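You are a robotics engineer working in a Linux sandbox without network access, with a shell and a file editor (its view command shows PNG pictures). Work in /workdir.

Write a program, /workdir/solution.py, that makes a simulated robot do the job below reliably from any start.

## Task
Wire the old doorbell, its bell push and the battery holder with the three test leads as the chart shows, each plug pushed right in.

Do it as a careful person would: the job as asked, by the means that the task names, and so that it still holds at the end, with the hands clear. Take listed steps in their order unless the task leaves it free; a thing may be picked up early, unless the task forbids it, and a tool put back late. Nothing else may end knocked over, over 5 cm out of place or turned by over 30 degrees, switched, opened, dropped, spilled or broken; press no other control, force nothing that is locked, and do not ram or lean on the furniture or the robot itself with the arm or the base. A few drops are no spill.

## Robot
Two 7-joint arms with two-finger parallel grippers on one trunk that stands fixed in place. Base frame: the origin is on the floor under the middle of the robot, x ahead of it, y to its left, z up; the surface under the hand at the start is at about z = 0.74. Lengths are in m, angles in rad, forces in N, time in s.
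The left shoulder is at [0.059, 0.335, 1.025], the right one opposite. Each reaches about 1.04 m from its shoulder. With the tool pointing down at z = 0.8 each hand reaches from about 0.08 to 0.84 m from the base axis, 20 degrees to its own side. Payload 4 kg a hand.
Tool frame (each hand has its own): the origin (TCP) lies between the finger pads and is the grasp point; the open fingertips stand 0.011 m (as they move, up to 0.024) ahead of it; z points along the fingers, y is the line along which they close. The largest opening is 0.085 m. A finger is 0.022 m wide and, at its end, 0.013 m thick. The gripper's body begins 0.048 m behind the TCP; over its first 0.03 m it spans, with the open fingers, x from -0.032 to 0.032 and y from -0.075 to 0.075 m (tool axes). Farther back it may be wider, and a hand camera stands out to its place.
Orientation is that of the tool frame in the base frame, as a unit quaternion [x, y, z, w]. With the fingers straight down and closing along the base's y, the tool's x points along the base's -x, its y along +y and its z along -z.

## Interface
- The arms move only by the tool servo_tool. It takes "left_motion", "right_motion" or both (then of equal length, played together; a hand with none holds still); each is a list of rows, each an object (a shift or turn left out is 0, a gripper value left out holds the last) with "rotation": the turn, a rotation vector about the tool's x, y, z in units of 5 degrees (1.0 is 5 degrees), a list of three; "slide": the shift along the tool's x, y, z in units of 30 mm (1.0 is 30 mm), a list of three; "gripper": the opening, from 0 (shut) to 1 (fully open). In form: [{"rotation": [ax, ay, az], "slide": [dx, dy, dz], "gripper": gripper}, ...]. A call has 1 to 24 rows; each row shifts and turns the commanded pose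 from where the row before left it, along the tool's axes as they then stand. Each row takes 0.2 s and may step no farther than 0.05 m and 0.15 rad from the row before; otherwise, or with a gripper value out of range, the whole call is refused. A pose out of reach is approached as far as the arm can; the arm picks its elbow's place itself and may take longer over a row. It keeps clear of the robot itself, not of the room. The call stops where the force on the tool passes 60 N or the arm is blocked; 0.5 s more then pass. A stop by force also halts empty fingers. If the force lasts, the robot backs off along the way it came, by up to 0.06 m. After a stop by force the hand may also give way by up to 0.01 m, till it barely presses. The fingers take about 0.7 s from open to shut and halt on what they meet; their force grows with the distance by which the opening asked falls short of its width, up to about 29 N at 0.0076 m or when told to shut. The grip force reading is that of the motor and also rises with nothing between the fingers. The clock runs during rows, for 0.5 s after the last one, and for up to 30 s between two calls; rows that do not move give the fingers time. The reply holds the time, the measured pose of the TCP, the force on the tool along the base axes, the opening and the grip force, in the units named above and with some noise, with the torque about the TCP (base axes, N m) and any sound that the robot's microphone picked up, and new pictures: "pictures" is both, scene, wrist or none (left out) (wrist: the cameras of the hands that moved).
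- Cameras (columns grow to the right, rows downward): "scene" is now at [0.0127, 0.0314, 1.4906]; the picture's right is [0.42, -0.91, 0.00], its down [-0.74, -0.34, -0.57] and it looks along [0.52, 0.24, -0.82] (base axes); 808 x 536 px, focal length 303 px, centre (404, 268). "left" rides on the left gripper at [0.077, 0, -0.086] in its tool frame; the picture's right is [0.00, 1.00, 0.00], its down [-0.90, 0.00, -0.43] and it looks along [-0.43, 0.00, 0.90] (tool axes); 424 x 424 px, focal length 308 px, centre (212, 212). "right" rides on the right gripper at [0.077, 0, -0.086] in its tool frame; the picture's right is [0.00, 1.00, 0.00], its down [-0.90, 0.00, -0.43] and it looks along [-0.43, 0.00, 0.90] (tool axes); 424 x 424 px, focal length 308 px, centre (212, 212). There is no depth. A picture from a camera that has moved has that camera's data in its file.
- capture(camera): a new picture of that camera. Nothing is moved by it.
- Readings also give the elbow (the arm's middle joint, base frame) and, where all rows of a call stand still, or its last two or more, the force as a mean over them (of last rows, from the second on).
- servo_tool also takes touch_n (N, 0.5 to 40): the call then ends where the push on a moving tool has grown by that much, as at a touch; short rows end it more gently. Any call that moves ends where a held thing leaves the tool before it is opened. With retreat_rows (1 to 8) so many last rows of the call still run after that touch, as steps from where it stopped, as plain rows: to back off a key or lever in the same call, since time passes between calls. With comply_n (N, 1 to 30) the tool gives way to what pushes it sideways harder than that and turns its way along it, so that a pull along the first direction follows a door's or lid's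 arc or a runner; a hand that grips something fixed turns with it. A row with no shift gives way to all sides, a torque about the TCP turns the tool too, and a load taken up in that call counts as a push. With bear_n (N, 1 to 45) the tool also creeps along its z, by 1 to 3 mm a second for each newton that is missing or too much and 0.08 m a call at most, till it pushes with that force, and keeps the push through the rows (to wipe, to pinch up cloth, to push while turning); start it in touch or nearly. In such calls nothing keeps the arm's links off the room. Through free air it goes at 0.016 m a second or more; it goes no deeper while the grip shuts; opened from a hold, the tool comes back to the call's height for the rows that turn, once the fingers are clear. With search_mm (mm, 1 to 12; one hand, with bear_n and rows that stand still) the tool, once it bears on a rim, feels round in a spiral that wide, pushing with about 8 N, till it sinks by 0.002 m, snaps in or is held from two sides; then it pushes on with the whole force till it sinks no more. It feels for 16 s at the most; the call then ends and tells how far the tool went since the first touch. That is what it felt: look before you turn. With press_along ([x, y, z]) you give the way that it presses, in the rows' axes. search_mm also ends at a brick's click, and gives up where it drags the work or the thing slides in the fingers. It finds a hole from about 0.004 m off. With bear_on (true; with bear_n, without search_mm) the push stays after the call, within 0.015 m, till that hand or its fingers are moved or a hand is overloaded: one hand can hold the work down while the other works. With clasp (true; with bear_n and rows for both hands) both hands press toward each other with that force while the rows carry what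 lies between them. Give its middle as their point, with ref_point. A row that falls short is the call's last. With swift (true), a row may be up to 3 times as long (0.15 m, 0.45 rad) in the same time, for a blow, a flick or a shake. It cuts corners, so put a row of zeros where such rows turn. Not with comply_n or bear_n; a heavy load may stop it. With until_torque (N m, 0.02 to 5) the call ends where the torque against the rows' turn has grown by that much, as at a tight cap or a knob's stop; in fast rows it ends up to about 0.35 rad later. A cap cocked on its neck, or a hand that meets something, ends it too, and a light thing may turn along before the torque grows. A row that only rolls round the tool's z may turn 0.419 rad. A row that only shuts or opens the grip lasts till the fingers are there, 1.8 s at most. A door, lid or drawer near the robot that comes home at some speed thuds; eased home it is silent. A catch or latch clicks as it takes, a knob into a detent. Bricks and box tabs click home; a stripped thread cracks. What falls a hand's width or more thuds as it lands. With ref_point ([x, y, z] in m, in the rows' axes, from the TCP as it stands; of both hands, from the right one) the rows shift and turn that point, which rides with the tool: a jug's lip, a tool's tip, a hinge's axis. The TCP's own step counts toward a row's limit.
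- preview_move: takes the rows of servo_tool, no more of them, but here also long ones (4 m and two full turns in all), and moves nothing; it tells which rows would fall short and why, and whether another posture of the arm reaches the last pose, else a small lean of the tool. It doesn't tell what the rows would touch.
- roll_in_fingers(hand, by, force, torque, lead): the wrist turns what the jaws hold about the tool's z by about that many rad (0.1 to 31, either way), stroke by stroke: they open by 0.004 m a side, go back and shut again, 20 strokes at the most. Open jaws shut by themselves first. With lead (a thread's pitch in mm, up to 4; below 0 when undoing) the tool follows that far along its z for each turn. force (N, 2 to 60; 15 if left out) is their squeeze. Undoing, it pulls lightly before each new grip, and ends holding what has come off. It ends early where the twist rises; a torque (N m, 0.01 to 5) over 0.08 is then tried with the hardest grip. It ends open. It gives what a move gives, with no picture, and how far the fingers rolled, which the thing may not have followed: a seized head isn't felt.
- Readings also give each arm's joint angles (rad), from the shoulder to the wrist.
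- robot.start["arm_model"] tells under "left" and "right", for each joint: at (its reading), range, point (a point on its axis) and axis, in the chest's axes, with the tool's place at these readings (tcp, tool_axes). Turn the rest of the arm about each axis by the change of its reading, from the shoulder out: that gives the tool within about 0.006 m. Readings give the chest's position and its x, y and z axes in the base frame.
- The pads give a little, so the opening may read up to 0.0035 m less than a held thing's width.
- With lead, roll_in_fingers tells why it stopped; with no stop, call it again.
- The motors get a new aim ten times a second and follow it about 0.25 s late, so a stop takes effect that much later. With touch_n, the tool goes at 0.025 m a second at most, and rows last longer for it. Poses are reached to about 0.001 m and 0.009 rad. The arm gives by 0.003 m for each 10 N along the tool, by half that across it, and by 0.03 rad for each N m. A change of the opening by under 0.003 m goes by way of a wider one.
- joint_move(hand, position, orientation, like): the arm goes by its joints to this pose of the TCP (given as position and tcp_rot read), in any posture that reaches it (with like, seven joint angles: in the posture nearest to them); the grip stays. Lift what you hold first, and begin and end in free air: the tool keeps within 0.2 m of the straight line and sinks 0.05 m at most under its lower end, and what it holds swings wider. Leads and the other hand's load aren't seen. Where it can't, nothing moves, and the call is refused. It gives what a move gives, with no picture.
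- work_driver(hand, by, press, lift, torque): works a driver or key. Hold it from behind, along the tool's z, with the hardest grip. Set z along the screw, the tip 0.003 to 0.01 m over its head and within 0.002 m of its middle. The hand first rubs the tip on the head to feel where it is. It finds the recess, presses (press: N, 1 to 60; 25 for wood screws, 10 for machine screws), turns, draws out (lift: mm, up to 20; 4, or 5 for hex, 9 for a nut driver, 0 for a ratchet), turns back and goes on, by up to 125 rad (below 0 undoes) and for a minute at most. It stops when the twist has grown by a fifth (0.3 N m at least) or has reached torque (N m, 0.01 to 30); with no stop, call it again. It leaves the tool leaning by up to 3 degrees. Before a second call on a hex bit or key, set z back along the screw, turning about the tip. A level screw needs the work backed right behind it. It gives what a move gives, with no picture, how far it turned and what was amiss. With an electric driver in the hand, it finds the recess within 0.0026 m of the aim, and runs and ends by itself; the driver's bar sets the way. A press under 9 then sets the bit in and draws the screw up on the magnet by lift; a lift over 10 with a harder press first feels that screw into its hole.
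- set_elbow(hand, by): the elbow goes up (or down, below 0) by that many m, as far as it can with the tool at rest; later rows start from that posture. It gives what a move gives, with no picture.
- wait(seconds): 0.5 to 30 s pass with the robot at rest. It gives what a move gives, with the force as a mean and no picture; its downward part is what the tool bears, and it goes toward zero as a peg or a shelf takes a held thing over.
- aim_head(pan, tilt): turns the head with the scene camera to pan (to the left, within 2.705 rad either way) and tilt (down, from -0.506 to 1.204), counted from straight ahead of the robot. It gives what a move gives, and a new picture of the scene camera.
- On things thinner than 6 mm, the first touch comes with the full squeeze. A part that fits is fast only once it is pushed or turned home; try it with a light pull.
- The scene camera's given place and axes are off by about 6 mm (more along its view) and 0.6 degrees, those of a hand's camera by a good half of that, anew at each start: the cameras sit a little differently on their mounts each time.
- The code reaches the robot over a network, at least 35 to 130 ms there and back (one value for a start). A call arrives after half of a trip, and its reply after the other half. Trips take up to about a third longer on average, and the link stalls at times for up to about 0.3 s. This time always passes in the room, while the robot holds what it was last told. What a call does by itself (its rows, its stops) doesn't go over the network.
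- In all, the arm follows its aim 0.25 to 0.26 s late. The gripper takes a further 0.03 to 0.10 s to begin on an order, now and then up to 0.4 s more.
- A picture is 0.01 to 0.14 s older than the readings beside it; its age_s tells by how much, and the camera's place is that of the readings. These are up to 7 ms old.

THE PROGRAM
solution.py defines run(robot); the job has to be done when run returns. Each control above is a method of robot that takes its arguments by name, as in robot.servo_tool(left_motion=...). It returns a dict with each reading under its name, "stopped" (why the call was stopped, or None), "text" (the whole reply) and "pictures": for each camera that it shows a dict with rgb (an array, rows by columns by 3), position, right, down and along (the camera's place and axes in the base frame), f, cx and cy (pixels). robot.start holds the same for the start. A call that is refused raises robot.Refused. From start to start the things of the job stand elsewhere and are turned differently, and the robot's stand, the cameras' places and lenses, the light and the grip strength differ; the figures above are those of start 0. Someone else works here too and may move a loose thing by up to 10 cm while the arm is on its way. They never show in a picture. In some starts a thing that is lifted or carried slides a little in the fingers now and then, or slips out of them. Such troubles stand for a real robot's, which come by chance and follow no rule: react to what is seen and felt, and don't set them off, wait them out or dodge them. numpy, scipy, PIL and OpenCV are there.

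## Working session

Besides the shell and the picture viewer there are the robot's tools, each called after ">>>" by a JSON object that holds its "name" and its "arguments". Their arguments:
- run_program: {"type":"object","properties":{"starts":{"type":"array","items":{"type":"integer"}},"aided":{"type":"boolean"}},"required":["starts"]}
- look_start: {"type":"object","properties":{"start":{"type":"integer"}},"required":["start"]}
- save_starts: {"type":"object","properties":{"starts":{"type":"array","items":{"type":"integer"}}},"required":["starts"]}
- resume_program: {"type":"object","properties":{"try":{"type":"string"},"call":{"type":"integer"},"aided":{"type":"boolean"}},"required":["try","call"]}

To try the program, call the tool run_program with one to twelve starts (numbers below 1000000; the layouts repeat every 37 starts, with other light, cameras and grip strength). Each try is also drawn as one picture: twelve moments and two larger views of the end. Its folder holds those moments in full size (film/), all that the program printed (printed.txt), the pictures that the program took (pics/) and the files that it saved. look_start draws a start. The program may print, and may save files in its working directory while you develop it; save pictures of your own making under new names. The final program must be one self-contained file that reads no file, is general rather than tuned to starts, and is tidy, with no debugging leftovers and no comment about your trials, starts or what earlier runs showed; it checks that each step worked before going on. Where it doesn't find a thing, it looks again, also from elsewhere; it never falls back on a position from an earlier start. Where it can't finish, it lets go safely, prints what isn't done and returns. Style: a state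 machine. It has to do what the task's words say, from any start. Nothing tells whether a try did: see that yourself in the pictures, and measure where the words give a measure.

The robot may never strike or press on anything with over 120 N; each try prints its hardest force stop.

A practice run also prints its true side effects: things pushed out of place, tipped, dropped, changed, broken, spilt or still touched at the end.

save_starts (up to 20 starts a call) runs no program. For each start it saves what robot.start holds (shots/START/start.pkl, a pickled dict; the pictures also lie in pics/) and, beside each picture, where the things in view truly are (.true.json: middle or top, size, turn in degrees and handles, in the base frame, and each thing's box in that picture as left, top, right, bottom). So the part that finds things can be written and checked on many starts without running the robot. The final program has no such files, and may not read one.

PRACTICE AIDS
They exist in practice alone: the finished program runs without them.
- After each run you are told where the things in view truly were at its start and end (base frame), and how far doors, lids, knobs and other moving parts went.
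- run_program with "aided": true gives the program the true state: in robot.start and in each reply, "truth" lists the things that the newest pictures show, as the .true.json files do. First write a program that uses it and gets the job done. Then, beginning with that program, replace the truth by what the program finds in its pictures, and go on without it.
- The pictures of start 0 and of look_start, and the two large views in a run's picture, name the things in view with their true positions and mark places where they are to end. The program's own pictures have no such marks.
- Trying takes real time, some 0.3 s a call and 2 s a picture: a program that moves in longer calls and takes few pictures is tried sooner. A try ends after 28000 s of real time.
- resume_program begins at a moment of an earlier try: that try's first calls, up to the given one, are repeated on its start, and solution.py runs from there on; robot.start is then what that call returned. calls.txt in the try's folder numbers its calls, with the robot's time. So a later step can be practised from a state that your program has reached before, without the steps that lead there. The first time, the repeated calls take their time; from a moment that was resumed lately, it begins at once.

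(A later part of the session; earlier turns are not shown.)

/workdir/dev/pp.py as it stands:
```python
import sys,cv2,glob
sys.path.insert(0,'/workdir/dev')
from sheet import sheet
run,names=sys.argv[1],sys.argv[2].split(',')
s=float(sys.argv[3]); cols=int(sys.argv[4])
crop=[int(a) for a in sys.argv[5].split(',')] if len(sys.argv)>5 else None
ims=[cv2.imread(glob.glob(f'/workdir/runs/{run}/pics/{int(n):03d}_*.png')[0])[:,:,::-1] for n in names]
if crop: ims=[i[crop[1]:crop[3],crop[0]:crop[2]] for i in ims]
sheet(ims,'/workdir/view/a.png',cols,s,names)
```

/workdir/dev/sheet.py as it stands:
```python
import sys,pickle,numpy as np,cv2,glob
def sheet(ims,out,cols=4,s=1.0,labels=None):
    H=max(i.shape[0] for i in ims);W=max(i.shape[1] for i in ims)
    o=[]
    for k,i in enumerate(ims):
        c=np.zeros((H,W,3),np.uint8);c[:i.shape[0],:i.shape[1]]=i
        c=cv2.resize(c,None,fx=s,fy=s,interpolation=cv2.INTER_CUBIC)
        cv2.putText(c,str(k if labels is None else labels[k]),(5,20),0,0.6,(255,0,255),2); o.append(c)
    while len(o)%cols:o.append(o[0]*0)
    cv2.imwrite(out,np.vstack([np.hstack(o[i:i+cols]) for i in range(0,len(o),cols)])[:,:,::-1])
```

>>> {"name": "run_program", "arguments": {"starts": [5238,9901,14786,19671,34102,48607,78505,122761,189140,296737,481443,777407], "aided": false}}

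```text
start 5238: the program ran to its end; ended at 416 s after 234 calls; force stops 0; side effects: none; picture: runs/026_start5238/film.png
truly, at the start (base frame, m): red test lead middle [0.393, -0.076, 0.744]; red test plug middle [0.452, 0.018, 0.747], turned -65.0 degrees; red test plug middle [0.504, -0.093, 0.747], turned -67.0 degrees; blue test lead middle [0.436, 0.055, 0.743]; blue test plug middle [0.528, 0.116, 0.747], turned -90.0 degrees; blue test plug middle [0.528, -0.004, 0.747], turned -90.0 degrees; yellow test lead middle [0.356, 0.159, 0.742]; yellow test plug middle [0.437, 0.424, 0.747], turned -78.0 degrees; yellow test plug middle [0.537, -0.051, 0.747], turned -78.0 degrees; wiring chart middle [0.802, 0.169, 0.873], turned -72.0 degrees
truly, at the end (base frame, m): red test lead middle [0.472, 0.165, 0.76]; red test plug middle [0.562, 0.233, 0.776], turned -90.0 degrees; red test plug middle [0.562, 0.097, 0.776], turned -90.0 degrees; blue test lead middle [0.472, -0.025, 0.765]; blue test plug middle [0.563, 0.043, 0.776], turned -90.0 degrees; blue test plug middle [0.562, -0.093, 0.776], turned -90.0 degrees; yellow test lead middle [0.438, 0.045, 0.752]; yellow test plug middle [0.562, 0.287, 0.776], turned -90.0 degrees; yellow test plug middle [0.562, -0.147, 0.776], turned -90.0 degrees
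The red plug for bell push B sits askew in the fingers and is set down to be gripped anew.
All six plugs are right in.

start 9901: the program ran to its end; ended at 353 s after 206 calls; force stops 0; side effects: none; picture: runs/026_start9901/film.png
truly, at the start (base frame, m): red test lead middle [0.457, -0.095, 0.743]; red test plug middle [0.564, -0.066, 0.747], turned -108.0 degrees; red test plug middle [0.528, -0.181, 0.747], turned -108.0 degrees; blue test lead middle [0.464, 0.083, 0.743]; blue test plug middle [0.555, 0.144, 0.747], turned -89.0 degrees; blue test plug middle [0.557, 0.024, 0.747], turned -89.0 degrees; yellow test lead middle [0.351, -0.035, 0.742]; yellow test plug middle [0.472, 0.214, 0.747], turned -87.0 degrees; yellow test plug middle [0.498, -0.27, 0.747], turned -87.0 degrees
truly, at the end (base frame, m): red test lead middle [0.521, 0.115, 0.765]; red test plug middle [0.613, 0.183, 0.776], turned -90.0 degrees; red test plug middle [0.612, 0.047, 0.776], turned -91.0 degrees; blue test lead middle [0.522, -0.075, 0.765]; blue test plug middle [0.612, -0.007, 0.776], turned -90.0 degrees; blue test plug middle [0.612, -0.143, 0.776], turned -90.0 degrees; yellow test lead middle [0.458, 0.01, 0.751]; yellow test plug middle [0.613, 0.237, 0.776], turned -90.0 degrees; yellow test plug middle [0.612, -0.197, 0.776], turned -90.0 degrees
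All six plugs are right in.

start 14786: the program ran to its end; ended at 348 s after 199 calls; force stops 0; side effects: none; picture: runs/026_start14786/film.png
truly, at the start (base frame, m): red test lead middle [0.533, -0.142, 0.743]; red test plug middle [0.644, -0.136, 0.747], turned -120.0 degrees; red test plug middle [0.584, -0.24, 0.747], turned -120.0 degrees; blue test lead middle [0.582, 0.039, 0.743]; blue test plug middle [0.691, 0.051, 0.747], turned -117.0 degrees; blue test plug middle [0.637, -0.056, 0.747], turned -117.0 degrees; yellow test lead middle [0.483, -0.091, 0.742]; yellow test plug middle [0.631, 0.143, 0.747], turned -93.0 degrees; yellow test plug middle [0.602, -0.341, 0.747], turned -93.0 degrees
truly, at the end (base frame, m): red test lead middle [0.621, 0.015, 0.765]; red test plug middle [0.712, 0.083, 0.776], turned -90.0 degrees; red test plug middle [0.712, -0.053, 0.776], turned -90.0 degrees; blue test lead middle [0.622, -0.175, 0.765]; blue test plug middle [0.712, -0.107, 0.776], turned -90.0 degrees; blue test plug middle [0.712, -0.243, 0.776], turned -90.0 degrees; yellow test lead middle [0.558, -0.086, 0.751]; yellow test plug middle [0.713, 0.137, 0.776], turned -90.0 degrees; yellow test plug middle [0.712, -0.297, 0.776], turned -90.0 degrees
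All six plugs are right in.

start 19671: the program ran to its end; ended at 359 s after 208 calls; force stops 0; side effects: none; picture: runs/026_start19671/film.png
truly, at the start (base frame, m): red test lead middle [0.477, -0.062, 0.744]; red test plug middle [0.558, 0.015, 0.747], turned -79.0 degrees; red test plug middle [0.58, -0.105, 0.747], turned -80.0 degrees; blue test lead middle [0.531, 0.186, 0.743]; blue test plug middle [0.632, 0.231, 0.747], turned -99.0 degrees; blue test plug middle [0.613, 0.112, 0.747], turned -99.0 degrees; yellow test lead middle [0.519, 0.067, 0.742]; yellow test plug middle [0.626, 0.323, 0.747], turned -84.0 degrees; yellow test plug middle [0.677, -0.16, 0.747], turned -84.0 degrees
truly, at the end (base frame, m): red test lead middle [0.621, 0.115, 0.765]; red test plug middle [0.712, 0.183, 0.776], turned -90.0 degrees; red test plug middle [0.712, 0.047, 0.776], turned -90.0 degrees; blue test lead middle [0.622, -0.075, 0.765]; blue test plug middle [0.712, -0.007, 0.776], turned -90.0 degrees; blue test plug middle [0.712, -0.143, 0.776], turned -90.0 degrees; yellow test lead middle [0.557, 0.018, 0.751]; yellow test plug middle [0.713, 0.237, 0.776], turned -90.0 degrees; yellow test plug middle [0.712, -0.197, 0.776], turned -90.0 degrees
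All six plugs are right in.

start 34102: the program ran to its end; ended at 336 s after 183 calls; force stops 0; side effects: none; picture: runs/026_start34102/film.png
truly, at the start (base frame, m): red test lead middle [0.417, 0.003, 0.743]; red test plug middle [0.508, 0.067, 0.747], turned -87.0 degrees; red test plug middle [0.513, -0.052, 0.747], turned -87.0 degrees; blue test lead middle [0.47, 0.129, 0.743]; blue test plug middle [0.528, 0.216, 0.747], turned -62.0 degrees; blue test plug middle [0.584, 0.11, 0.747], turned -62.0 degrees; yellow test lead middle [0.593, 0.152, 0.742]; yellow test plug middle [0.72, 0.357, 0.747], turned -102.0 degrees; yellow test plug middle [0.616, -0.117, 0.747], turned -102.0 degrees
truly, at the end (base frame, m): red test lead middle [0.571, 0.165, 0.765]; red test plug middle [0.662, 0.233, 0.776], turned -90.0 degrees; red test plug middle [0.662, 0.097, 0.776], turned -90.0 degrees; blue test lead middle [0.572, -0.016, 0.765]; blue test plug middle [0.662, 0.043, 0.776], turned -90.0 degrees; blue test plug middle [0.662, -0.093, 0.776], turned -90.0 degrees; yellow test lead middle [0.567, 0.1, 0.751]; yellow test plug middle [0.662, 0.287, 0.776], turned -90.0 degrees; yellow test plug middle [0.662, -0.147, 0.776], turned -90.0 degrees
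All six plugs are right in.

start 48607: the program ran to its end; ended at 316 s after 183 calls; force stops 0; side effects: none; picture: runs/026_start48607/film.png
truly, at the start (base frame, m): red test lead middle [0.519, -0.001, 0.743]; red test plug middle [0.628, 0.018, 0.747], turned -113.0 degrees; red test plug middle [0.581, -0.092, 0.747], turned -113.0 degrees; blue test lead middle [0.427, 0.147, 0.743]; blue test plug middle [0.537, 0.152, 0.747], turned -120.0 degrees; blue test plug middle [0.478, 0.048, 0.747], turned -120.0 degrees; yellow test lead middle [0.467, 0.035, 0.743]; yellow test plug middle [0.609, 0.273, 0.747], turned -92.0 degrees; yellow test plug middle [0.592, -0.212, 0.747], turned -92.0 degrees; wiring chart middle [0.856, 0.117, 0.873], turned -90.0 degrees
truly, at the end (base frame, m): red test lead middle [0.572, 0.115, 0.764]; red test plug middle [0.663, 0.183, 0.776], turned -90.0 degrees; red test plug middle [0.662, 0.047, 0.776], turned -90.0 degrees; blue test lead middle [0.573, -0.075, 0.761]; blue test plug middle [0.662, -0.007, 0.776], turned -90.0 degrees; blue test plug middle [0.662, -0.143, 0.776], turned -90.0 degrees; yellow test lead middle [0.538, 0.04, 0.752]; yellow test plug middle [0.662, 0.237, 0.776], turned -90.0 degrees; yellow test plug middle [0.662, -0.197, 0.776], turned -90.0 degrees
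All six plugs are right in.

start 78505: the program ran to its end; ended at 412 s after 228 calls; force stops 0; side effects: none; picture: runs/026_start78505/film.png
truly, at the start (base frame, m): red test lead middle [0.454, 0.042, 0.745]; red test plug middle [0.553, 0.065, 0.747], turned -113.0 degrees; red test plug middle [0.531, -0.045, 0.747], turned -112.0 degrees; blue test lead middle [0.445, 0.042, 0.743]; blue test plug middle [0.522, 0.122, 0.747], turned -76.0 degrees; blue test plug middle [0.549, 0.004, 0.747], turned -77.0 degrees; yellow test lead middle [0.587, 0.048, 0.744]; yellow test plug middle [0.73, 0.263, 0.747], turned -104.0 degrees; yellow test plug middle [0.616, -0.209, 0.747], turned -103.0 degrees
truly, at the end (base frame, m): red test lead middle [0.571, 0.066, 0.773]; red test plug middle [0.662, -0.003, 0.776], turned 90.0 degrees; red test plug middle [0.663, 0.133, 0.776], turned 90.0 degrees; blue test lead middle [0.572, -0.125, 0.765]; blue test plug middle [0.662, -0.057, 0.776], turned -90.0 degrees; blue test plug middle [0.662, -0.193, 0.776], turned -90.0 degrees; yellow test lead middle [0.56, -0.019, 0.75]; yellow test plug middle [0.663, 0.187, 0.776], turned -90.0 degrees; yellow test plug middle [0.662, -0.247, 0.776], turned -90.0 degrees
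All six plugs are right in.

start 122761: the program ran to its end; ended at 397 s after 220 calls; force stops 0; side effects: none; picture: runs/026_start122761/film.png
truly, at the start (base frame, m): red test lead middle [0.327, 0.009, 0.744]; red test plug middle [0.426, 0.061, 0.747], turned -94.0 degrees; red test plug middle [0.415, -0.056, 0.747], turned -95.0 degrees; blue test lead middle [0.402, 0.127, 0.743]; blue test plug middle [0.466, 0.211, 0.747], turned -66.0 degrees; blue test plug middle [0.514, 0.101, 0.747], turned -66.0 degrees; yellow test lead middle [0.339, 0.035, 0.743]; yellow test plug middle [0.489, 0.269, 0.747], turned -93.0 degrees; yellow test plug middle [0.46, -0.215, 0.747], turned -94.0 degrees; wiring chart middle [0.81, 0.092, 0.873], turned -101.0 degrees
truly, at the end (base frame, m): red test lead middle [0.472, 0.166, 0.76]; red test plug middle [0.563, 0.233, 0.776], turned -90.0 degrees; red test plug middle [0.562, 0.097, 0.776], turned -90.0 degrees; blue test lead middle [0.472, -0.017, 0.766]; blue test plug middle [0.562, 0.043, 0.776], turned -90.0 degrees; blue test plug middle [0.562, -0.093, 0.776], turned -90.0 degrees; yellow test lead middle [0.438, 0.046, 0.752]; yellow test plug middle [0.563, 0.287, 0.776], turned -90.0 degrees; yellow test plug middle [0.562, -0.147, 0.776], turned -90.0 degrees
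All six plugs are right in.

start 189140: the program ran to its end; ended at 335 s after 189 calls; force stops 0; side effects: none; picture: runs/026_start189140/film.png
truly, at the start (base frame, m): red test lead middle [0.462, 0.047, 0.743]; red test plug middle [0.571, 0.066, 0.747], turned -113.0 degrees; red test plug middle [0.524, -0.044, 0.747], turned -113.0 degrees; blue test lead middle [0.398, 0.208, 0.743]; blue test plug middle [0.508, 0.219, 0.747], turned -117.0 degrees; blue test plug middle [0.453, 0.112, 0.747], turned -117.0 degrees; yellow test lead middle [0.367, 0.127, 0.742]; yellow test plug middle [0.454, 0.39, 0.747], turned -79.0 degrees; yellow test plug middle [0.543, -0.087, 0.747], turned -79.0 degrees
truly, at the end (base frame, m): red test lead middle [0.522, 0.214, 0.76]; red test plug middle [0.612, 0.283, 0.776], turned -90.0 degrees; red test plug middle [0.612, 0.147, 0.776], turned -90.0 degrees; blue test lead middle [0.522, 0.026, 0.763]; blue test plug middle [0.612, 0.093, 0.776], turned -90.0 degrees; blue test plug middle [0.612, -0.043, 0.776], turned -90.0 degrees; yellow test lead middle [0.46, 0.11, 0.751]; yellow test plug middle [0.612, 0.337, 0.776], turned -90.0 degrees; yellow test plug middle [0.612, -0.097, 0.776], turned -90.0 degrees; brown reel insulator middle [0.52, -0.67, 0.754], turned -90.0 degrees
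All six plugs are right in.

start 296737: the program ran to its end; ended at 311 s after 180 calls; force stops 0; side effects: none; picture: runs/026_start296737/film.png
truly, at the start (base frame, m): red test lead middle [0.534, 0.058, 0.743]; red test plug middle [0.637, 0.098, 0.747], turned -101.0 degrees; red test plug middle [0.614, -0.019, 0.747], turned -101.0 degrees; blue test lead middle [0.508, 0.155, 0.744]; blue test plug middle [0.618, 0.168, 0.747], turned -116.0 degrees; blue test plug middle [0.564, 0.06, 0.747], turned -117.0 degrees; yellow test lead middle [0.423, 0.128, 0.742]; yellow test plug middle [0.574, 0.36, 0.747], turned -94.0 degrees; yellow test plug middle [0.538, -0.124, 0.747], turned -94.0 degrees
truly, at the end (base frame, m): red test lead middle [0.571, 0.115, 0.765]; red test plug middle [0.663, 0.183, 0.776], turned -90.0 degrees; red test plug middle [0.662, 0.047, 0.776], turned -90.0 degrees; blue test lead middle [0.572, -0.075, 0.765]; blue test plug middle [0.662, -0.007, 0.776], turned -90.0 degrees; blue test plug middle [0.662, -0.143, 0.776], turned -90.0 degrees; yellow test lead middle [0.508, 0.028, 0.751]; yellow test plug middle [0.663, 0.237, 0.776], turned -90.0 degrees; yellow test plug middle [0.662, -0.197, 0.776], turned -90.0 degrees
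All six plugs are right in.

start 481443: the program ran to its end; ended at 349 s after 192 calls; force stops 0; side effects: none; picture: runs/026_start481443/film.png
truly, at the start (base frame, m): red test lead middle [0.452, -0.172, 0.744]; red test plug middle [0.538, -0.1, 0.747], turned -82.0 degrees; red test plug middle [0.551, -0.22, 0.747], turned -82.0 degrees; blue test lead middle [0.556, 0.084, 0.743]; blue test plug middle [0.666, 0.086, 0.747], turned -122.0 degrees; blue test plug middle [0.603, -0.016, 0.747], turned -122.0 degrees; yellow test lead middle [0.497, 0.108, 0.742]; yellow test plug middle [0.665, 0.328, 0.747], turned -99.0 degrees; yellow test plug middle [0.593, -0.151, 0.747], turned -99.0 degrees
truly, at the end (base frame, m): red test lead middle [0.572, 0.065, 0.761]; red test plug middle [0.663, 0.133, 0.776], turned -90.0 degrees; red test plug middle [0.662, -0.003, 0.776], turned -90.0 degrees; blue test lead middle [0.572, -0.125, 0.765]; blue test plug middle [0.662, -0.057, 0.776], turned -90.0 degrees; blue test plug middle [0.662, -0.193, 0.776], turned -90.0 degrees; yellow test lead middle [0.539, -0.043, 0.752]; yellow test plug middle [0.662, 0.187, 0.776], turned -90.0 degrees; yellow test plug middle [0.662, -0.247, 0.776], turned -90.0 degrees
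All six plugs are right in.

start 777407: the program ran to its end; ended at 355 s after 203 calls; force stops 0; side effects: none; picture: runs/026_start777407/film.png
truly, at the start (base frame, m): red test lead middle [0.456, -0.017, 0.744]; red test plug middle [0.504, 0.082, 0.747], turned -56.0 degrees; red test plug middle [0.566, -0.013, 0.747], turned -58.0 degrees; blue test lead middle [0.482, 0.113, 0.749]; blue test plug middle [0.522, 0.215, 0.747], turned -54.0 degrees; blue test plug middle [0.593, 0.117, 0.747], turned -54.0 degrees; yellow test lead middle [0.462, 0.172, 0.743]; yellow test plug middle [0.631, 0.395, 0.747], turned -97.0 degrees; yellow test plug middle [0.555, -0.102, 0.747], turned -103.0 degrees
truly, at the end (base frame, m): red test lead middle [0.522, 0.165, 0.761]; red test plug middle [0.613, 0.233, 0.776], turned -90.0 degrees; red test plug middle [0.612, 0.097, 0.776], turned -90.0 degrees; blue test lead middle [0.521, -0.024, 0.772]; blue test plug middle [0.612, 0.043, 0.776], turned -90.0 degrees; blue test plug middle [0.612, -0.093, 0.776], turned -90.0 degrees; yellow test lead middle [0.491, 0.054, 0.753]; yellow test plug middle [0.612, 0.287, 0.776], turned -90.0 degrees; yellow test plug middle [0.612, -0.147, 0.776], turned -90.0 degrees
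All six plugs are right in.
```

>>> {"name": "run_program", "arguments": {"starts": [5588,10251,15136,20021,34456,48961,78858,123111,189490,297087,481792,777793], "aided": false}}

```text
start 5588: the program ran to its end; ended at 311 s after 177 calls; force stops 0; side effects: none; picture: runs/027_start5588/film.png
truly, at the start (base frame, m): red test lead middle [0.481, 0.006, 0.743]; red test plug middle [0.583, 0.049, 0.747], turned -101.0 degrees; red test plug middle [0.562, -0.069, 0.747], turned -100.0 degrees; blue test lead middle [0.594, 0.041, 0.743]; blue test plug middle [0.67, 0.12, 0.747], turned -77.0 degrees; blue test plug middle [0.697, 0.003, 0.747], turned -77.0 degrees; yellow test lead middle [0.467, 0.081, 0.742]; yellow test plug middle [0.619, 0.314, 0.747], turned -94.0 degrees; yellow test plug middle [0.586, -0.17, 0.747], turned -94.0 degrees
truly, at the end (base frame, m): red test lead middle [0.621, 0.165, 0.765]; red test plug middle [0.713, 0.233, 0.776], turned -90.0 degrees; red test plug middle [0.713, 0.097, 0.776], turned -90.0 degrees; blue test lead middle [0.622, -0.026, 0.765]; blue test plug middle [0.712, 0.043, 0.776], turned -90.0 degrees; blue test plug middle [0.712, -0.093, 0.776], turned -90.0 degrees; yellow test lead middle [0.56, 0.078, 0.75]; yellow test plug middle [0.713, 0.287, 0.776], turned -90.0 degrees; yellow test plug middle [0.712, -0.147, 0.776], turned -90.0 degrees
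All six plugs are right in.

start 10251: the program ran to its end; ended at 325 s after 189 calls; force stops 0; side effects: none; picture: runs/027_start10251/film.png
truly, at the start (base frame, m): red test lead middle [0.44, 0.121, 0.743]; red test plug middle [0.543, 0.162, 0.747], turned -101.0 degrees; red test plug middle [0.52, 0.045, 0.747], turned -101.0 degrees; blue test lead middle [0.315, 0.151, 0.744]; blue test plug middle [0.417, 0.193, 0.747], turned -101.0 degrees; blue test plug middle [0.394, 0.074, 0.747], turned -101.0 degrees; yellow test lead middle [0.387, 0.048, 0.742]; yellow test plug middle [0.496, 0.302, 0.747], turned -84.0 degrees; yellow test plug middle [0.545, -0.18, 0.747], turned -84.0 degrees; wiring chart middle [0.829, 0.168, 0.873], turned -83.0 degrees
truly, at the end (base frame, m): red test lead middle [0.471, 0.165, 0.765]; red test plug middle [0.562, 0.233, 0.776], turned -90.0 degrees; red test plug middle [0.562, 0.097, 0.776], turned -90.0 degrees; blue test lead middle [0.472, -0.025, 0.766]; blue test plug middle [0.562, 0.043, 0.776], turned -90.0 degrees; blue test plug middle [0.562, -0.093, 0.776], turned -90.0 degrees; yellow test lead middle [0.411, 0.058, 0.751]; yellow test plug middle [0.562, 0.287, 0.776], turned -90.0 degrees; yellow test plug middle [0.562, -0.147, 0.776], turned -90.0 degrees
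All six plugs are right in.

start 15136: the program ran to its end; ended at 353 s after 205 calls; force stops 0; side effects: none; picture: runs/027_start15136/film.png
truly, at the start (base frame, m): red test lead middle [0.553, -0.039, 0.743]; red test plug middle [0.627, 0.032, 0.747], turned -84.0 degrees; red test plug middle [0.663, -0.08, 0.747], turned -82.0 degrees; blue test lead middle [0.588, 0.168, 0.743]; blue test plug middle [0.682, 0.226, 0.747], turned -91.0 degrees; blue test plug middle [0.679, 0.106, 0.747], turned -91.0 degrees; yellow test lead middle [0.529, 0.111, 0.742]; yellow test plug middle [0.688, 0.343, 0.747], turned -93.0 degrees; yellow test plug middle [0.658, -0.139, 0.747], turned -97.0 degrees
truly, at the end (base frame, m): red test lead middle [0.621, 0.115, 0.765]; red test plug middle [0.713, 0.183, 0.776], turned -90.0 degrees; red test plug middle [0.713, 0.047, 0.776], turned -90.0 degrees; blue test lead middle [0.622, -0.076, 0.765]; blue test plug middle [0.712, -0.007, 0.776], turned -90.0 degrees; blue test plug middle [0.712, -0.143, 0.776], turned -90.0 degrees; yellow test lead middle [0.558, 0.027, 0.75]; yellow test plug middle [0.712, 0.237, 0.776], turned -90.0 degrees; yellow test plug middle [0.712, -0.197, 0.776], turned -90.0 degrees
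All six plugs are right in.

start 20021: the program ran to its end; ended at 376 s after 209 calls; force stops 0; side effects: none; picture: runs/027_start20021/film.png
truly, at the start (base frame, m): red test lead middle [0.441, -0.116, 0.743]; red test plug middle [0.551, -0.097, 0.747], turned -113.0 degrees; red test plug middle [0.504, -0.208, 0.747], turned -113.0 degrees; blue test lead middle [0.443, 0.076, 0.743]; blue test plug middle [0.544, 0.119, 0.747], turned -100.0 degrees; blue test plug middle [0.523, 0.001, 0.747], turned -100.0 degrees; yellow test lead middle [0.417, -0.081, 0.742]; yellow test plug middle [0.562, 0.155, 0.747], turned -93.0 degrees; yellow test plug middle [0.539, -0.329, 0.747], turned -93.0 degrees
truly, at the end (base frame, m): red test lead middle [0.521, 0.065, 0.765]; red test plug middle [0.613, 0.133, 0.776], turned -90.0 degrees; red test plug middle [0.612, -0.003, 0.776], turned -90.0 degrees; blue test lead middle [0.522, -0.125, 0.765]; blue test plug middle [0.612, -0.057, 0.776], turned -90.0 degrees; blue test plug middle [0.612, -0.193, 0.776], turned -90.0 degrees; yellow test lead middle [0.46, -0.04, 0.751]; yellow test plug middle [0.613, 0.187, 0.776], turned -90.0 degrees; yellow test plug middle [0.612, -0.247, 0.776], turned -90.0 degrees
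All six plugs are right in.

start 34456: the program ran to its end; ended at 448 s after 259 calls; force stops 0; side effects: none; picture: runs/027_start34456/film.png
truly, at the start (base frame, m): red test lead middle [0.518, -0.046, 0.743]; red test plug middle [0.61, 0.016, 0.747], turned -89.0 degrees; red test plug middle [0.613, -0.104, 0.747], turned -89.0 degrees; blue test lead middle [0.593, 0.197, 0.743]; blue test plug middle [0.678, 0.268, 0.747], turned -83.0 degrees; blue test plug middle [0.692, 0.148, 0.747], turned -83.0 degrees; yellow test lead middle [0.46, 0.044, 0.742]; yellow test plug middle [0.607, 0.279, 0.747], turned -93.0 degrees; yellow test plug middle [0.579, -0.206, 0.747], turned -93.0 degrees
truly, at the end (base frame, m): red test lead middle [0.621, 0.164, 0.775]; red test plug middle [0.712, 0.233, 0.776], turned -90.0 degrees; red test plug middle [0.713, 0.097, 0.776], turned -90.0 degrees; blue test lead middle [0.622, -0.025, 0.765]; blue test plug middle [0.712, 0.043, 0.776], turned -90.0 degrees; blue test plug middle [0.712, -0.093, 0.776], turned -90.0 degrees; yellow test lead middle [0.559, 0.067, 0.75]; yellow test plug middle [0.712, 0.287, 0.776], turned -90.0 degrees; yellow test plug middle [0.712, -0.147, 0.776], turned -90.0 degrees
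The yellow plug for bell D has missed the hole.
The yellow plug for bell D has missed the hole.
The red plug for bell push B sits askew in the fingers and is set down to be gripped anew.
The red plug for bell push B has missed the hole.
The red plug for bell push B has missed the hole.
All six plugs are right in.

start 48961: the program ran to its end; ended at 363 s after 208 calls; force stops 0; side effects: none; picture: runs/027_start48961/film.png
truly, at the start (base frame, m): red test lead middle [0.507, 0.022, 0.743]; red test plug middle [0.604, 0.084, 0.747], turned -93.0 degrees; red test plug middle [0.597, -0.036, 0.747], turned -93.0 degrees; blue test lead middle [0.437, 0.18, 0.745]; blue test plug middle [0.544, 0.207, 0.747], turned -108.0 degrees; blue test plug middle [0.506, 0.094, 0.747], turned -109.0 degrees; yellow test lead middle [0.462, 0.126, 0.742]; yellow test plug middle [0.572, 0.38, 0.747], turned -84.0 degrees; yellow test plug middle [0.609, -0.104, 0.747], turned -86.0 degrees
truly, at the end (base frame, m): red test lead middle [0.571, 0.158, 0.765]; red test plug middle [0.663, 0.233, 0.776], turned -90.0 degrees; red test plug middle [0.662, 0.097, 0.776], turned -90.0 degrees; blue test lead middle [0.572, -0.025, 0.765]; blue test plug middle [0.663, 0.043, 0.776], turned -90.0 degrees; blue test plug middle [0.662, -0.093, 0.776], turned -90.0 degrees; yellow test lead middle [0.514, 0.083, 0.75]; yellow test plug middle [0.663, 0.287, 0.776], turned -90.0 degrees; yellow test plug middle [0.662, -0.147, 0.776], turned -90.0 degrees
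The blue plug for bell C sits askew in the fingers and is set down to be gripped anew.
All six plugs are right in.

start 78858: the program ran to its end; ended at 333 s after 184 calls; force stops 0; side effects: none; picture: runs/027_start78858/film.png
truly, at the start (base frame, m): red test lead middle [0.433, -0.172, 0.743]; red test plug middle [0.544, -0.17, 0.747], turned -122.0 degrees; red test plug middle [0.481, -0.272, 0.747], turned -122.0 degrees; blue test lead middle [0.447, -0.01, 0.743]; blue test plug middle [0.549, 0.033, 0.747], turned -100.0 degrees; blue test plug middle [0.528, -0.085, 0.747], turned -100.0 degrees; yellow test lead middle [0.424, 0.014, 0.743]; yellow test plug middle [0.533, 0.268, 0.747], turned -84.0 degrees; yellow test plug middle [0.58, -0.214, 0.747], turned -85.0 degrees; wiring chart middle [0.838, -0.08, 0.873], turned -91.0 degrees
truly, at the end (base frame, m): red test lead middle [0.521, 0.015, 0.765]; red test plug middle [0.613, 0.083, 0.776], turned -90.0 degrees; red test plug middle [0.612, -0.053, 0.776], turned -90.0 degrees; blue test lead middle [0.522, -0.175, 0.765]; blue test plug middle [0.612, -0.107, 0.776], turned -90.0 degrees; blue test plug middle [0.612, -0.243, 0.776], turned -90.0 degrees; yellow test lead middle [0.46, -0.075, 0.751]; yellow test plug middle [0.613, 0.137, 0.776], turned -90.0 degrees; yellow test plug middle [0.612, -0.297, 0.776], turned -90.0 degrees
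All six plugs are right in.

start 123111: the program ran to its end; ended at 321 s after 179 calls; force stops 0; side effects: none; picture: runs/027_start123111/film.png
truly, at the start (base frame, m): red test lead middle [0.548, 0.015, 0.743]; red test plug middle [0.636, 0.082, 0.747], turned -85.0 degrees; red test plug middle [0.646, -0.038, 0.747], turned -85.0 degrees; blue test lead middle [0.488, 0.069, 0.744]; blue test plug middle [0.573, 0.139, 0.747], turned -84.0 degrees; blue test plug middle [0.586, 0.019, 0.747], turned -84.0 degrees; yellow test lead middle [0.467, 0.09, 0.742]; yellow test plug middle [0.649, 0.299, 0.747], turned -102.0 degrees; yellow test plug middle [0.547, -0.175, 0.747], turned -102.0 degrees
truly, at the end (base frame, m): red test lead middle [0.571, 0.115, 0.765]; red test plug middle [0.663, 0.183, 0.776], turned -90.0 degrees; red test plug middle [0.662, 0.047, 0.776], turned -90.0 degrees; blue test lead middle [0.572, -0.075, 0.765]; blue test plug middle [0.663, -0.007, 0.776], turned -90.0 degrees; blue test plug middle [0.662, -0.143, 0.776], turned -90.0 degrees; yellow test lead middle [0.507, 0.031, 0.751]; yellow test plug middle [0.663, 0.237, 0.776], turned -90.0 degrees; yellow test plug middle [0.662, -0.197, 0.776], turned -90.0 degrees
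All six plugs are right in.

start 189490: the program ran to its end; ended at 352 s after 204 calls; force stops 0; side effects: none; picture: runs/027_start189490/film.png
truly, at the start (base frame, m): red test lead middle [0.577, -0.072, 0.743]; red test plug middle [0.687, -0.06, 0.747], turned -117.0 degrees; red test plug middle [0.633, -0.167, 0.747], turned -117.0 degrees; blue test lead middle [0.503, 0.153, 0.743]; blue test plug middle [0.599, 0.208, 0.747], turned -94.0 degrees; blue test plug middle [0.592, 0.088, 0.747], turned -93.0 degrees; yellow test lead middle [0.469, 0.088, 0.742]; yellow test plug middle [0.66, 0.289, 0.747], turned -104.0 degrees; yellow test plug middle [0.54, -0.181, 0.747], turned -104.0 degrees
truly, at the end (base frame, m): red test lead middle [0.622, 0.112, 0.762]; red test plug middle [0.713, 0.183, 0.776], turned -90.0 degrees; red test plug middle [0.712, 0.047, 0.776], turned -90.0 degrees; blue test lead middle [0.622, -0.074, 0.764]; blue test plug middle [0.712, -0.007, 0.776], turned -90.0 degrees; blue test plug middle [0.712, -0.143, 0.776], turned -90.0 degrees; yellow test lead middle [0.562, 0.035, 0.75]; yellow test plug middle [0.713, 0.237, 0.776], turned -90.0 degrees; yellow test plug middle [0.712, -0.197, 0.776], turned -90.0 degrees
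All six plugs are right in.

start 297087: the program ran to its end; ended at 398 s after 202 calls; force stops 0; side effects: none; picture: runs/027_start297087/film.png
truly, at the start (base frame, m): red test lead middle [0.336, -0.171, 0.745]; red test plug middle [0.418, -0.097, 0.747], turned -81.0 degrees; red test plug middle [0.437, -0.216, 0.747], turned -81.0 degrees; blue test lead middle [0.388, 0.104, 0.745]; blue test plug middle [0.5, 0.109, 0.747], turned -120.0 degrees; blue test plug middle [0.438, 0.011, 0.747], turned -116.0 degrees; yellow test lead middle [0.385, -0.028, 0.742]; yellow test plug middle [0.531, 0.206, 0.747], turned -93.0 degrees; yellow test plug middle [0.505, -0.278, 0.747], turned -93.0 degrees; wiring chart middle [0.804, -0.084, 0.873], turned -94.0 degrees
truly, at the end (base frame, m): red test lead middle [0.471, 0.015, 0.765]; red test plug middle [0.562, 0.083, 0.776], turned -90.0 degrees; red test plug middle [0.562, -0.053, 0.776], turned -90.0 degrees; blue test lead middle [0.472, -0.175, 0.765]; blue test plug middle [0.562, -0.107, 0.776], turned -90.0 degrees; blue test plug middle [0.562, -0.243, 0.776], turned -90.0 degrees; yellow test lead middle [0.415, -0.062, 0.75]; yellow test plug middle [0.562, 0.137, 0.776], turned -90.0 degrees; yellow test plug middle [0.562, -0.297, 0.776], turned -90.0 degrees
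All six plugs are right in.

start 481792: the program ran to its end; ended at 958 s after 643 calls; force stops 0; side effects: none; picture: runs/027_start481792/film.png
truly, at the start (base frame, m): red test lead middle [0.56, -0.125, 0.743]; red test plug middle [0.633, -0.042, 0.747], turned -74.0 degrees; red test plug middle [0.666, -0.158, 0.747], turned -74.0 degrees; blue test lead middle [0.518, 0.123, 0.744]; blue test plug middle [0.626, 0.152, 0.747], turned -106.0 degrees; blue test plug middle [0.587, 0.039, 0.747], turned -107.0 degrees; yellow test lead middle [0.503, 0.025, 0.743]; yellow test plug middle [0.686, 0.235, 0.747], turned -101.0 degrees; yellow test plug middle [0.59, -0.241, 0.747], turned -102.0 degrees
truly, at the end (base frame, m): red test lead middle [0.621, 0.115, 0.765]; red test plug middle [0.713, 0.183, 0.776], turned -90.0 degrees; red test plug middle [0.712, 0.047, 0.776], turned -90.0 degrees; blue test lead middle [0.561, 0.025, 0.774]; blue test plug middle [0.712, -0.007, 0.776], turned -90.0 degrees; blue test plug middle [0.512, -0.031, 0.747], turned -149.0 degrees; yellow test lead middle [0.567, 0.005, 0.75]; yellow test plug middle [0.713, 0.237, 0.776], turned -90.0 degrees; yellow test plug middle [0.712, -0.197, 0.776], turned -90.0 degrees
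The blue plug for bell C is not home yet and is pushed again.
The blue plug for bell C sits askew in the fingers and is set down to be gripped anew.
The blue plug for bell C sits askew in the fingers and is set down to be gripped anew.
No plug right in at: bell C

start 777793: the program ran to its end; ended at 441 s after 238 calls; force stops 0; side effects: none; picture: runs/027_start777793/film.png
truly, at the start (base frame, m): red test lead middle [0.474, -0.173, 0.745]; red test plug middle [0.581, -0.145, 0.747], turned -108.0 degrees; red test plug middle [0.545, -0.258, 0.747], turned -107.0 degrees; blue test lead middle [0.515, 0.037, 0.743]; blue test plug middle [0.588, 0.119, 0.747], turned -74.0 degrees; blue test plug middle [0.62, 0.004, 0.747], turned -74.0 degrees; yellow test lead middle [0.502, -0.208, 0.743]; yellow test plug middle [0.588, 0.056, 0.747], turned -80.0 degrees; yellow test plug middle [0.679, -0.421, 0.747], turned -79.0 degrees
truly, at the end (base frame, m): red test lead middle [0.571, 0.015, 0.764]; red test plug middle [0.662, 0.083, 0.776], turned -90.0 degrees; red test plug middle [0.662, -0.053, 0.776], turned -90.0 degrees; blue test lead middle [0.572, -0.175, 0.761]; blue test plug middle [0.662, -0.107, 0.776], turned -90.0 degrees; blue test plug middle [0.662, -0.243, 0.776], turned -90.0 degrees; yellow test lead middle [0.54, -0.07, 0.753]; yellow test plug middle [0.663, 0.137, 0.776], turned -90.0 degrees; yellow test plug middle [0.662, -0.297, 0.776], turned -90.0 degrees
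The blue plug for bell C has missed the hole.
The blue plug for bell C has missed the hole.
All six plugs are right in.
```

```bash
cd /workdir && ls runs/027_start481792/pics/*.png | xargs -n1 basename | sed 's/.png//; s/_left/L/; s/_right/R/' | tr '\n' ' '
```

```text
000L 000R 000_scene 002L 003R 006L 008L 011L 013L 017R 019R 022R 024R 028L 029R 033R 035R 043R 054R 058L 059R 063L 065L 073L 084L 088L 089R 092R 094R 108L 109R 112L 115L 124L 133L 136L 137R 141R 143R 150R 164R 167L 168R 171R 174R 183R 200R 220R 223L 224R 227L 228R 230L 231R 233L 234R 247L 248R 274L 275R 287L 288R 292R 294R 302R 311L 312R 315R 318R 327L 328R 331R 333R 344L 345R 348R 350R 361L 362R 365R 367R 379L 380R 383R 385R 395L 397R 400L 402L 409L 418L 424L 425R 428R 430R 440L 441R 444R 446R 456L 457R 461R 463R 473L 474R 477R 479R 490L 491R 494R 496R 502R 509L 510R 513R 515R 525L 526R 529R 531R 541L 542R 545L 546R 560L 561R 564L 565R 578L 579R 582L 583R 595L 596R 599L 600R 613L 614R 617L 620L 623R 626L 627R 630L 633L 636R 639L 640R 643L 646L 650R 653L 654R 657L 660L 663R 666L 667R 670L 673L 676R 679L 680R 683L 686L 689R 693L 694R 
```

View /workdir/runs/027_start481792/film.png

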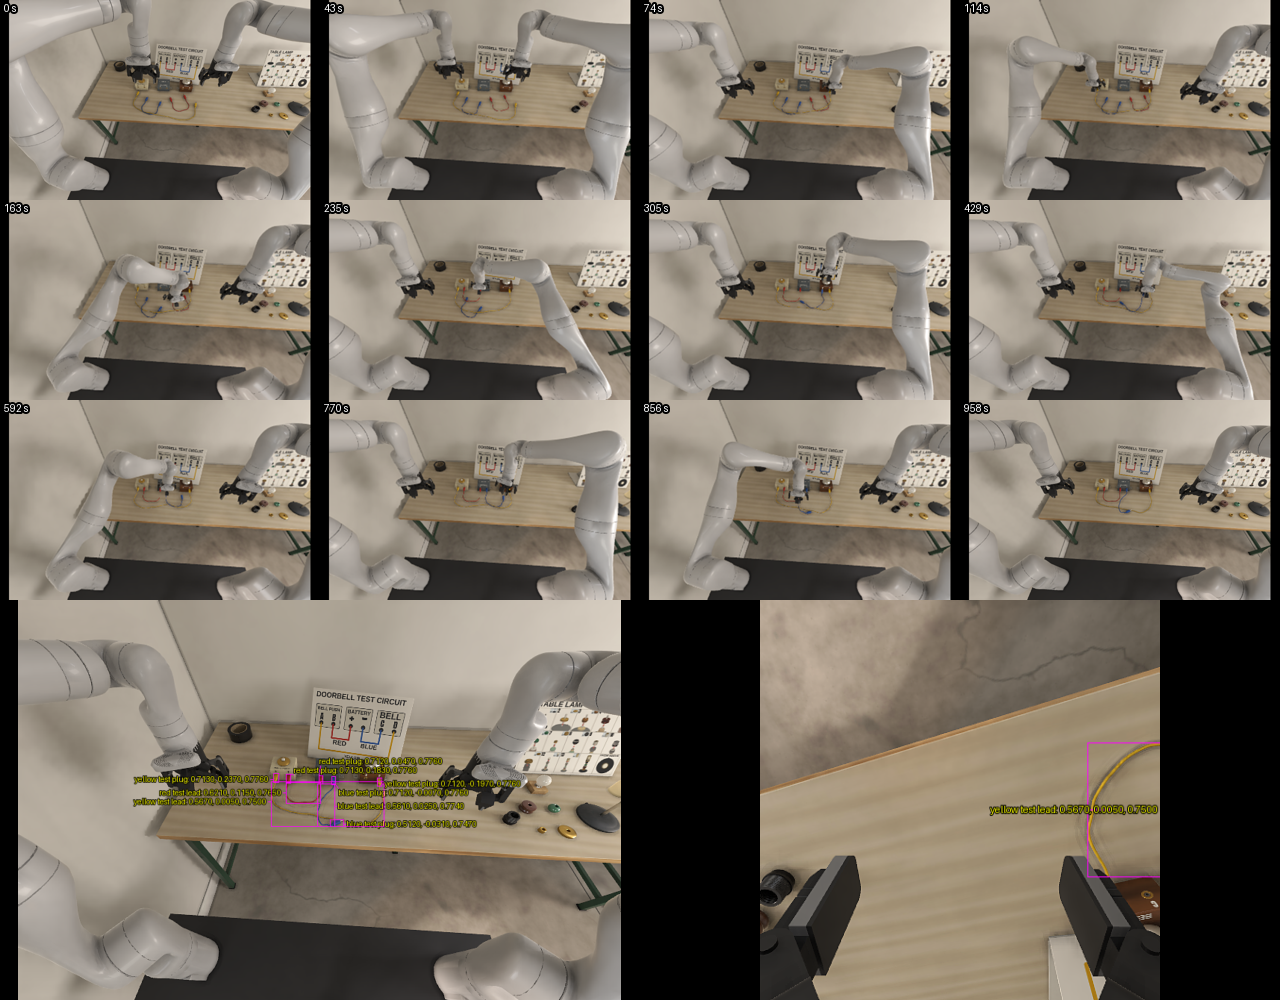

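```bash
cd /workdir && python3 dev/pp.py 027_start481792 171,174,183,200,220,224,234,248,275,288,292,294,302,312,315,318,328,333,345,350 0.75 5; cp view/a.png view/b.png; python3 dev/pp.py 027_start481792 362,367,380,385,397,402,409,418,425,430,441,446,463,479,496,502,515,531,561,614 0.75 5
```

```text
(no output)
```

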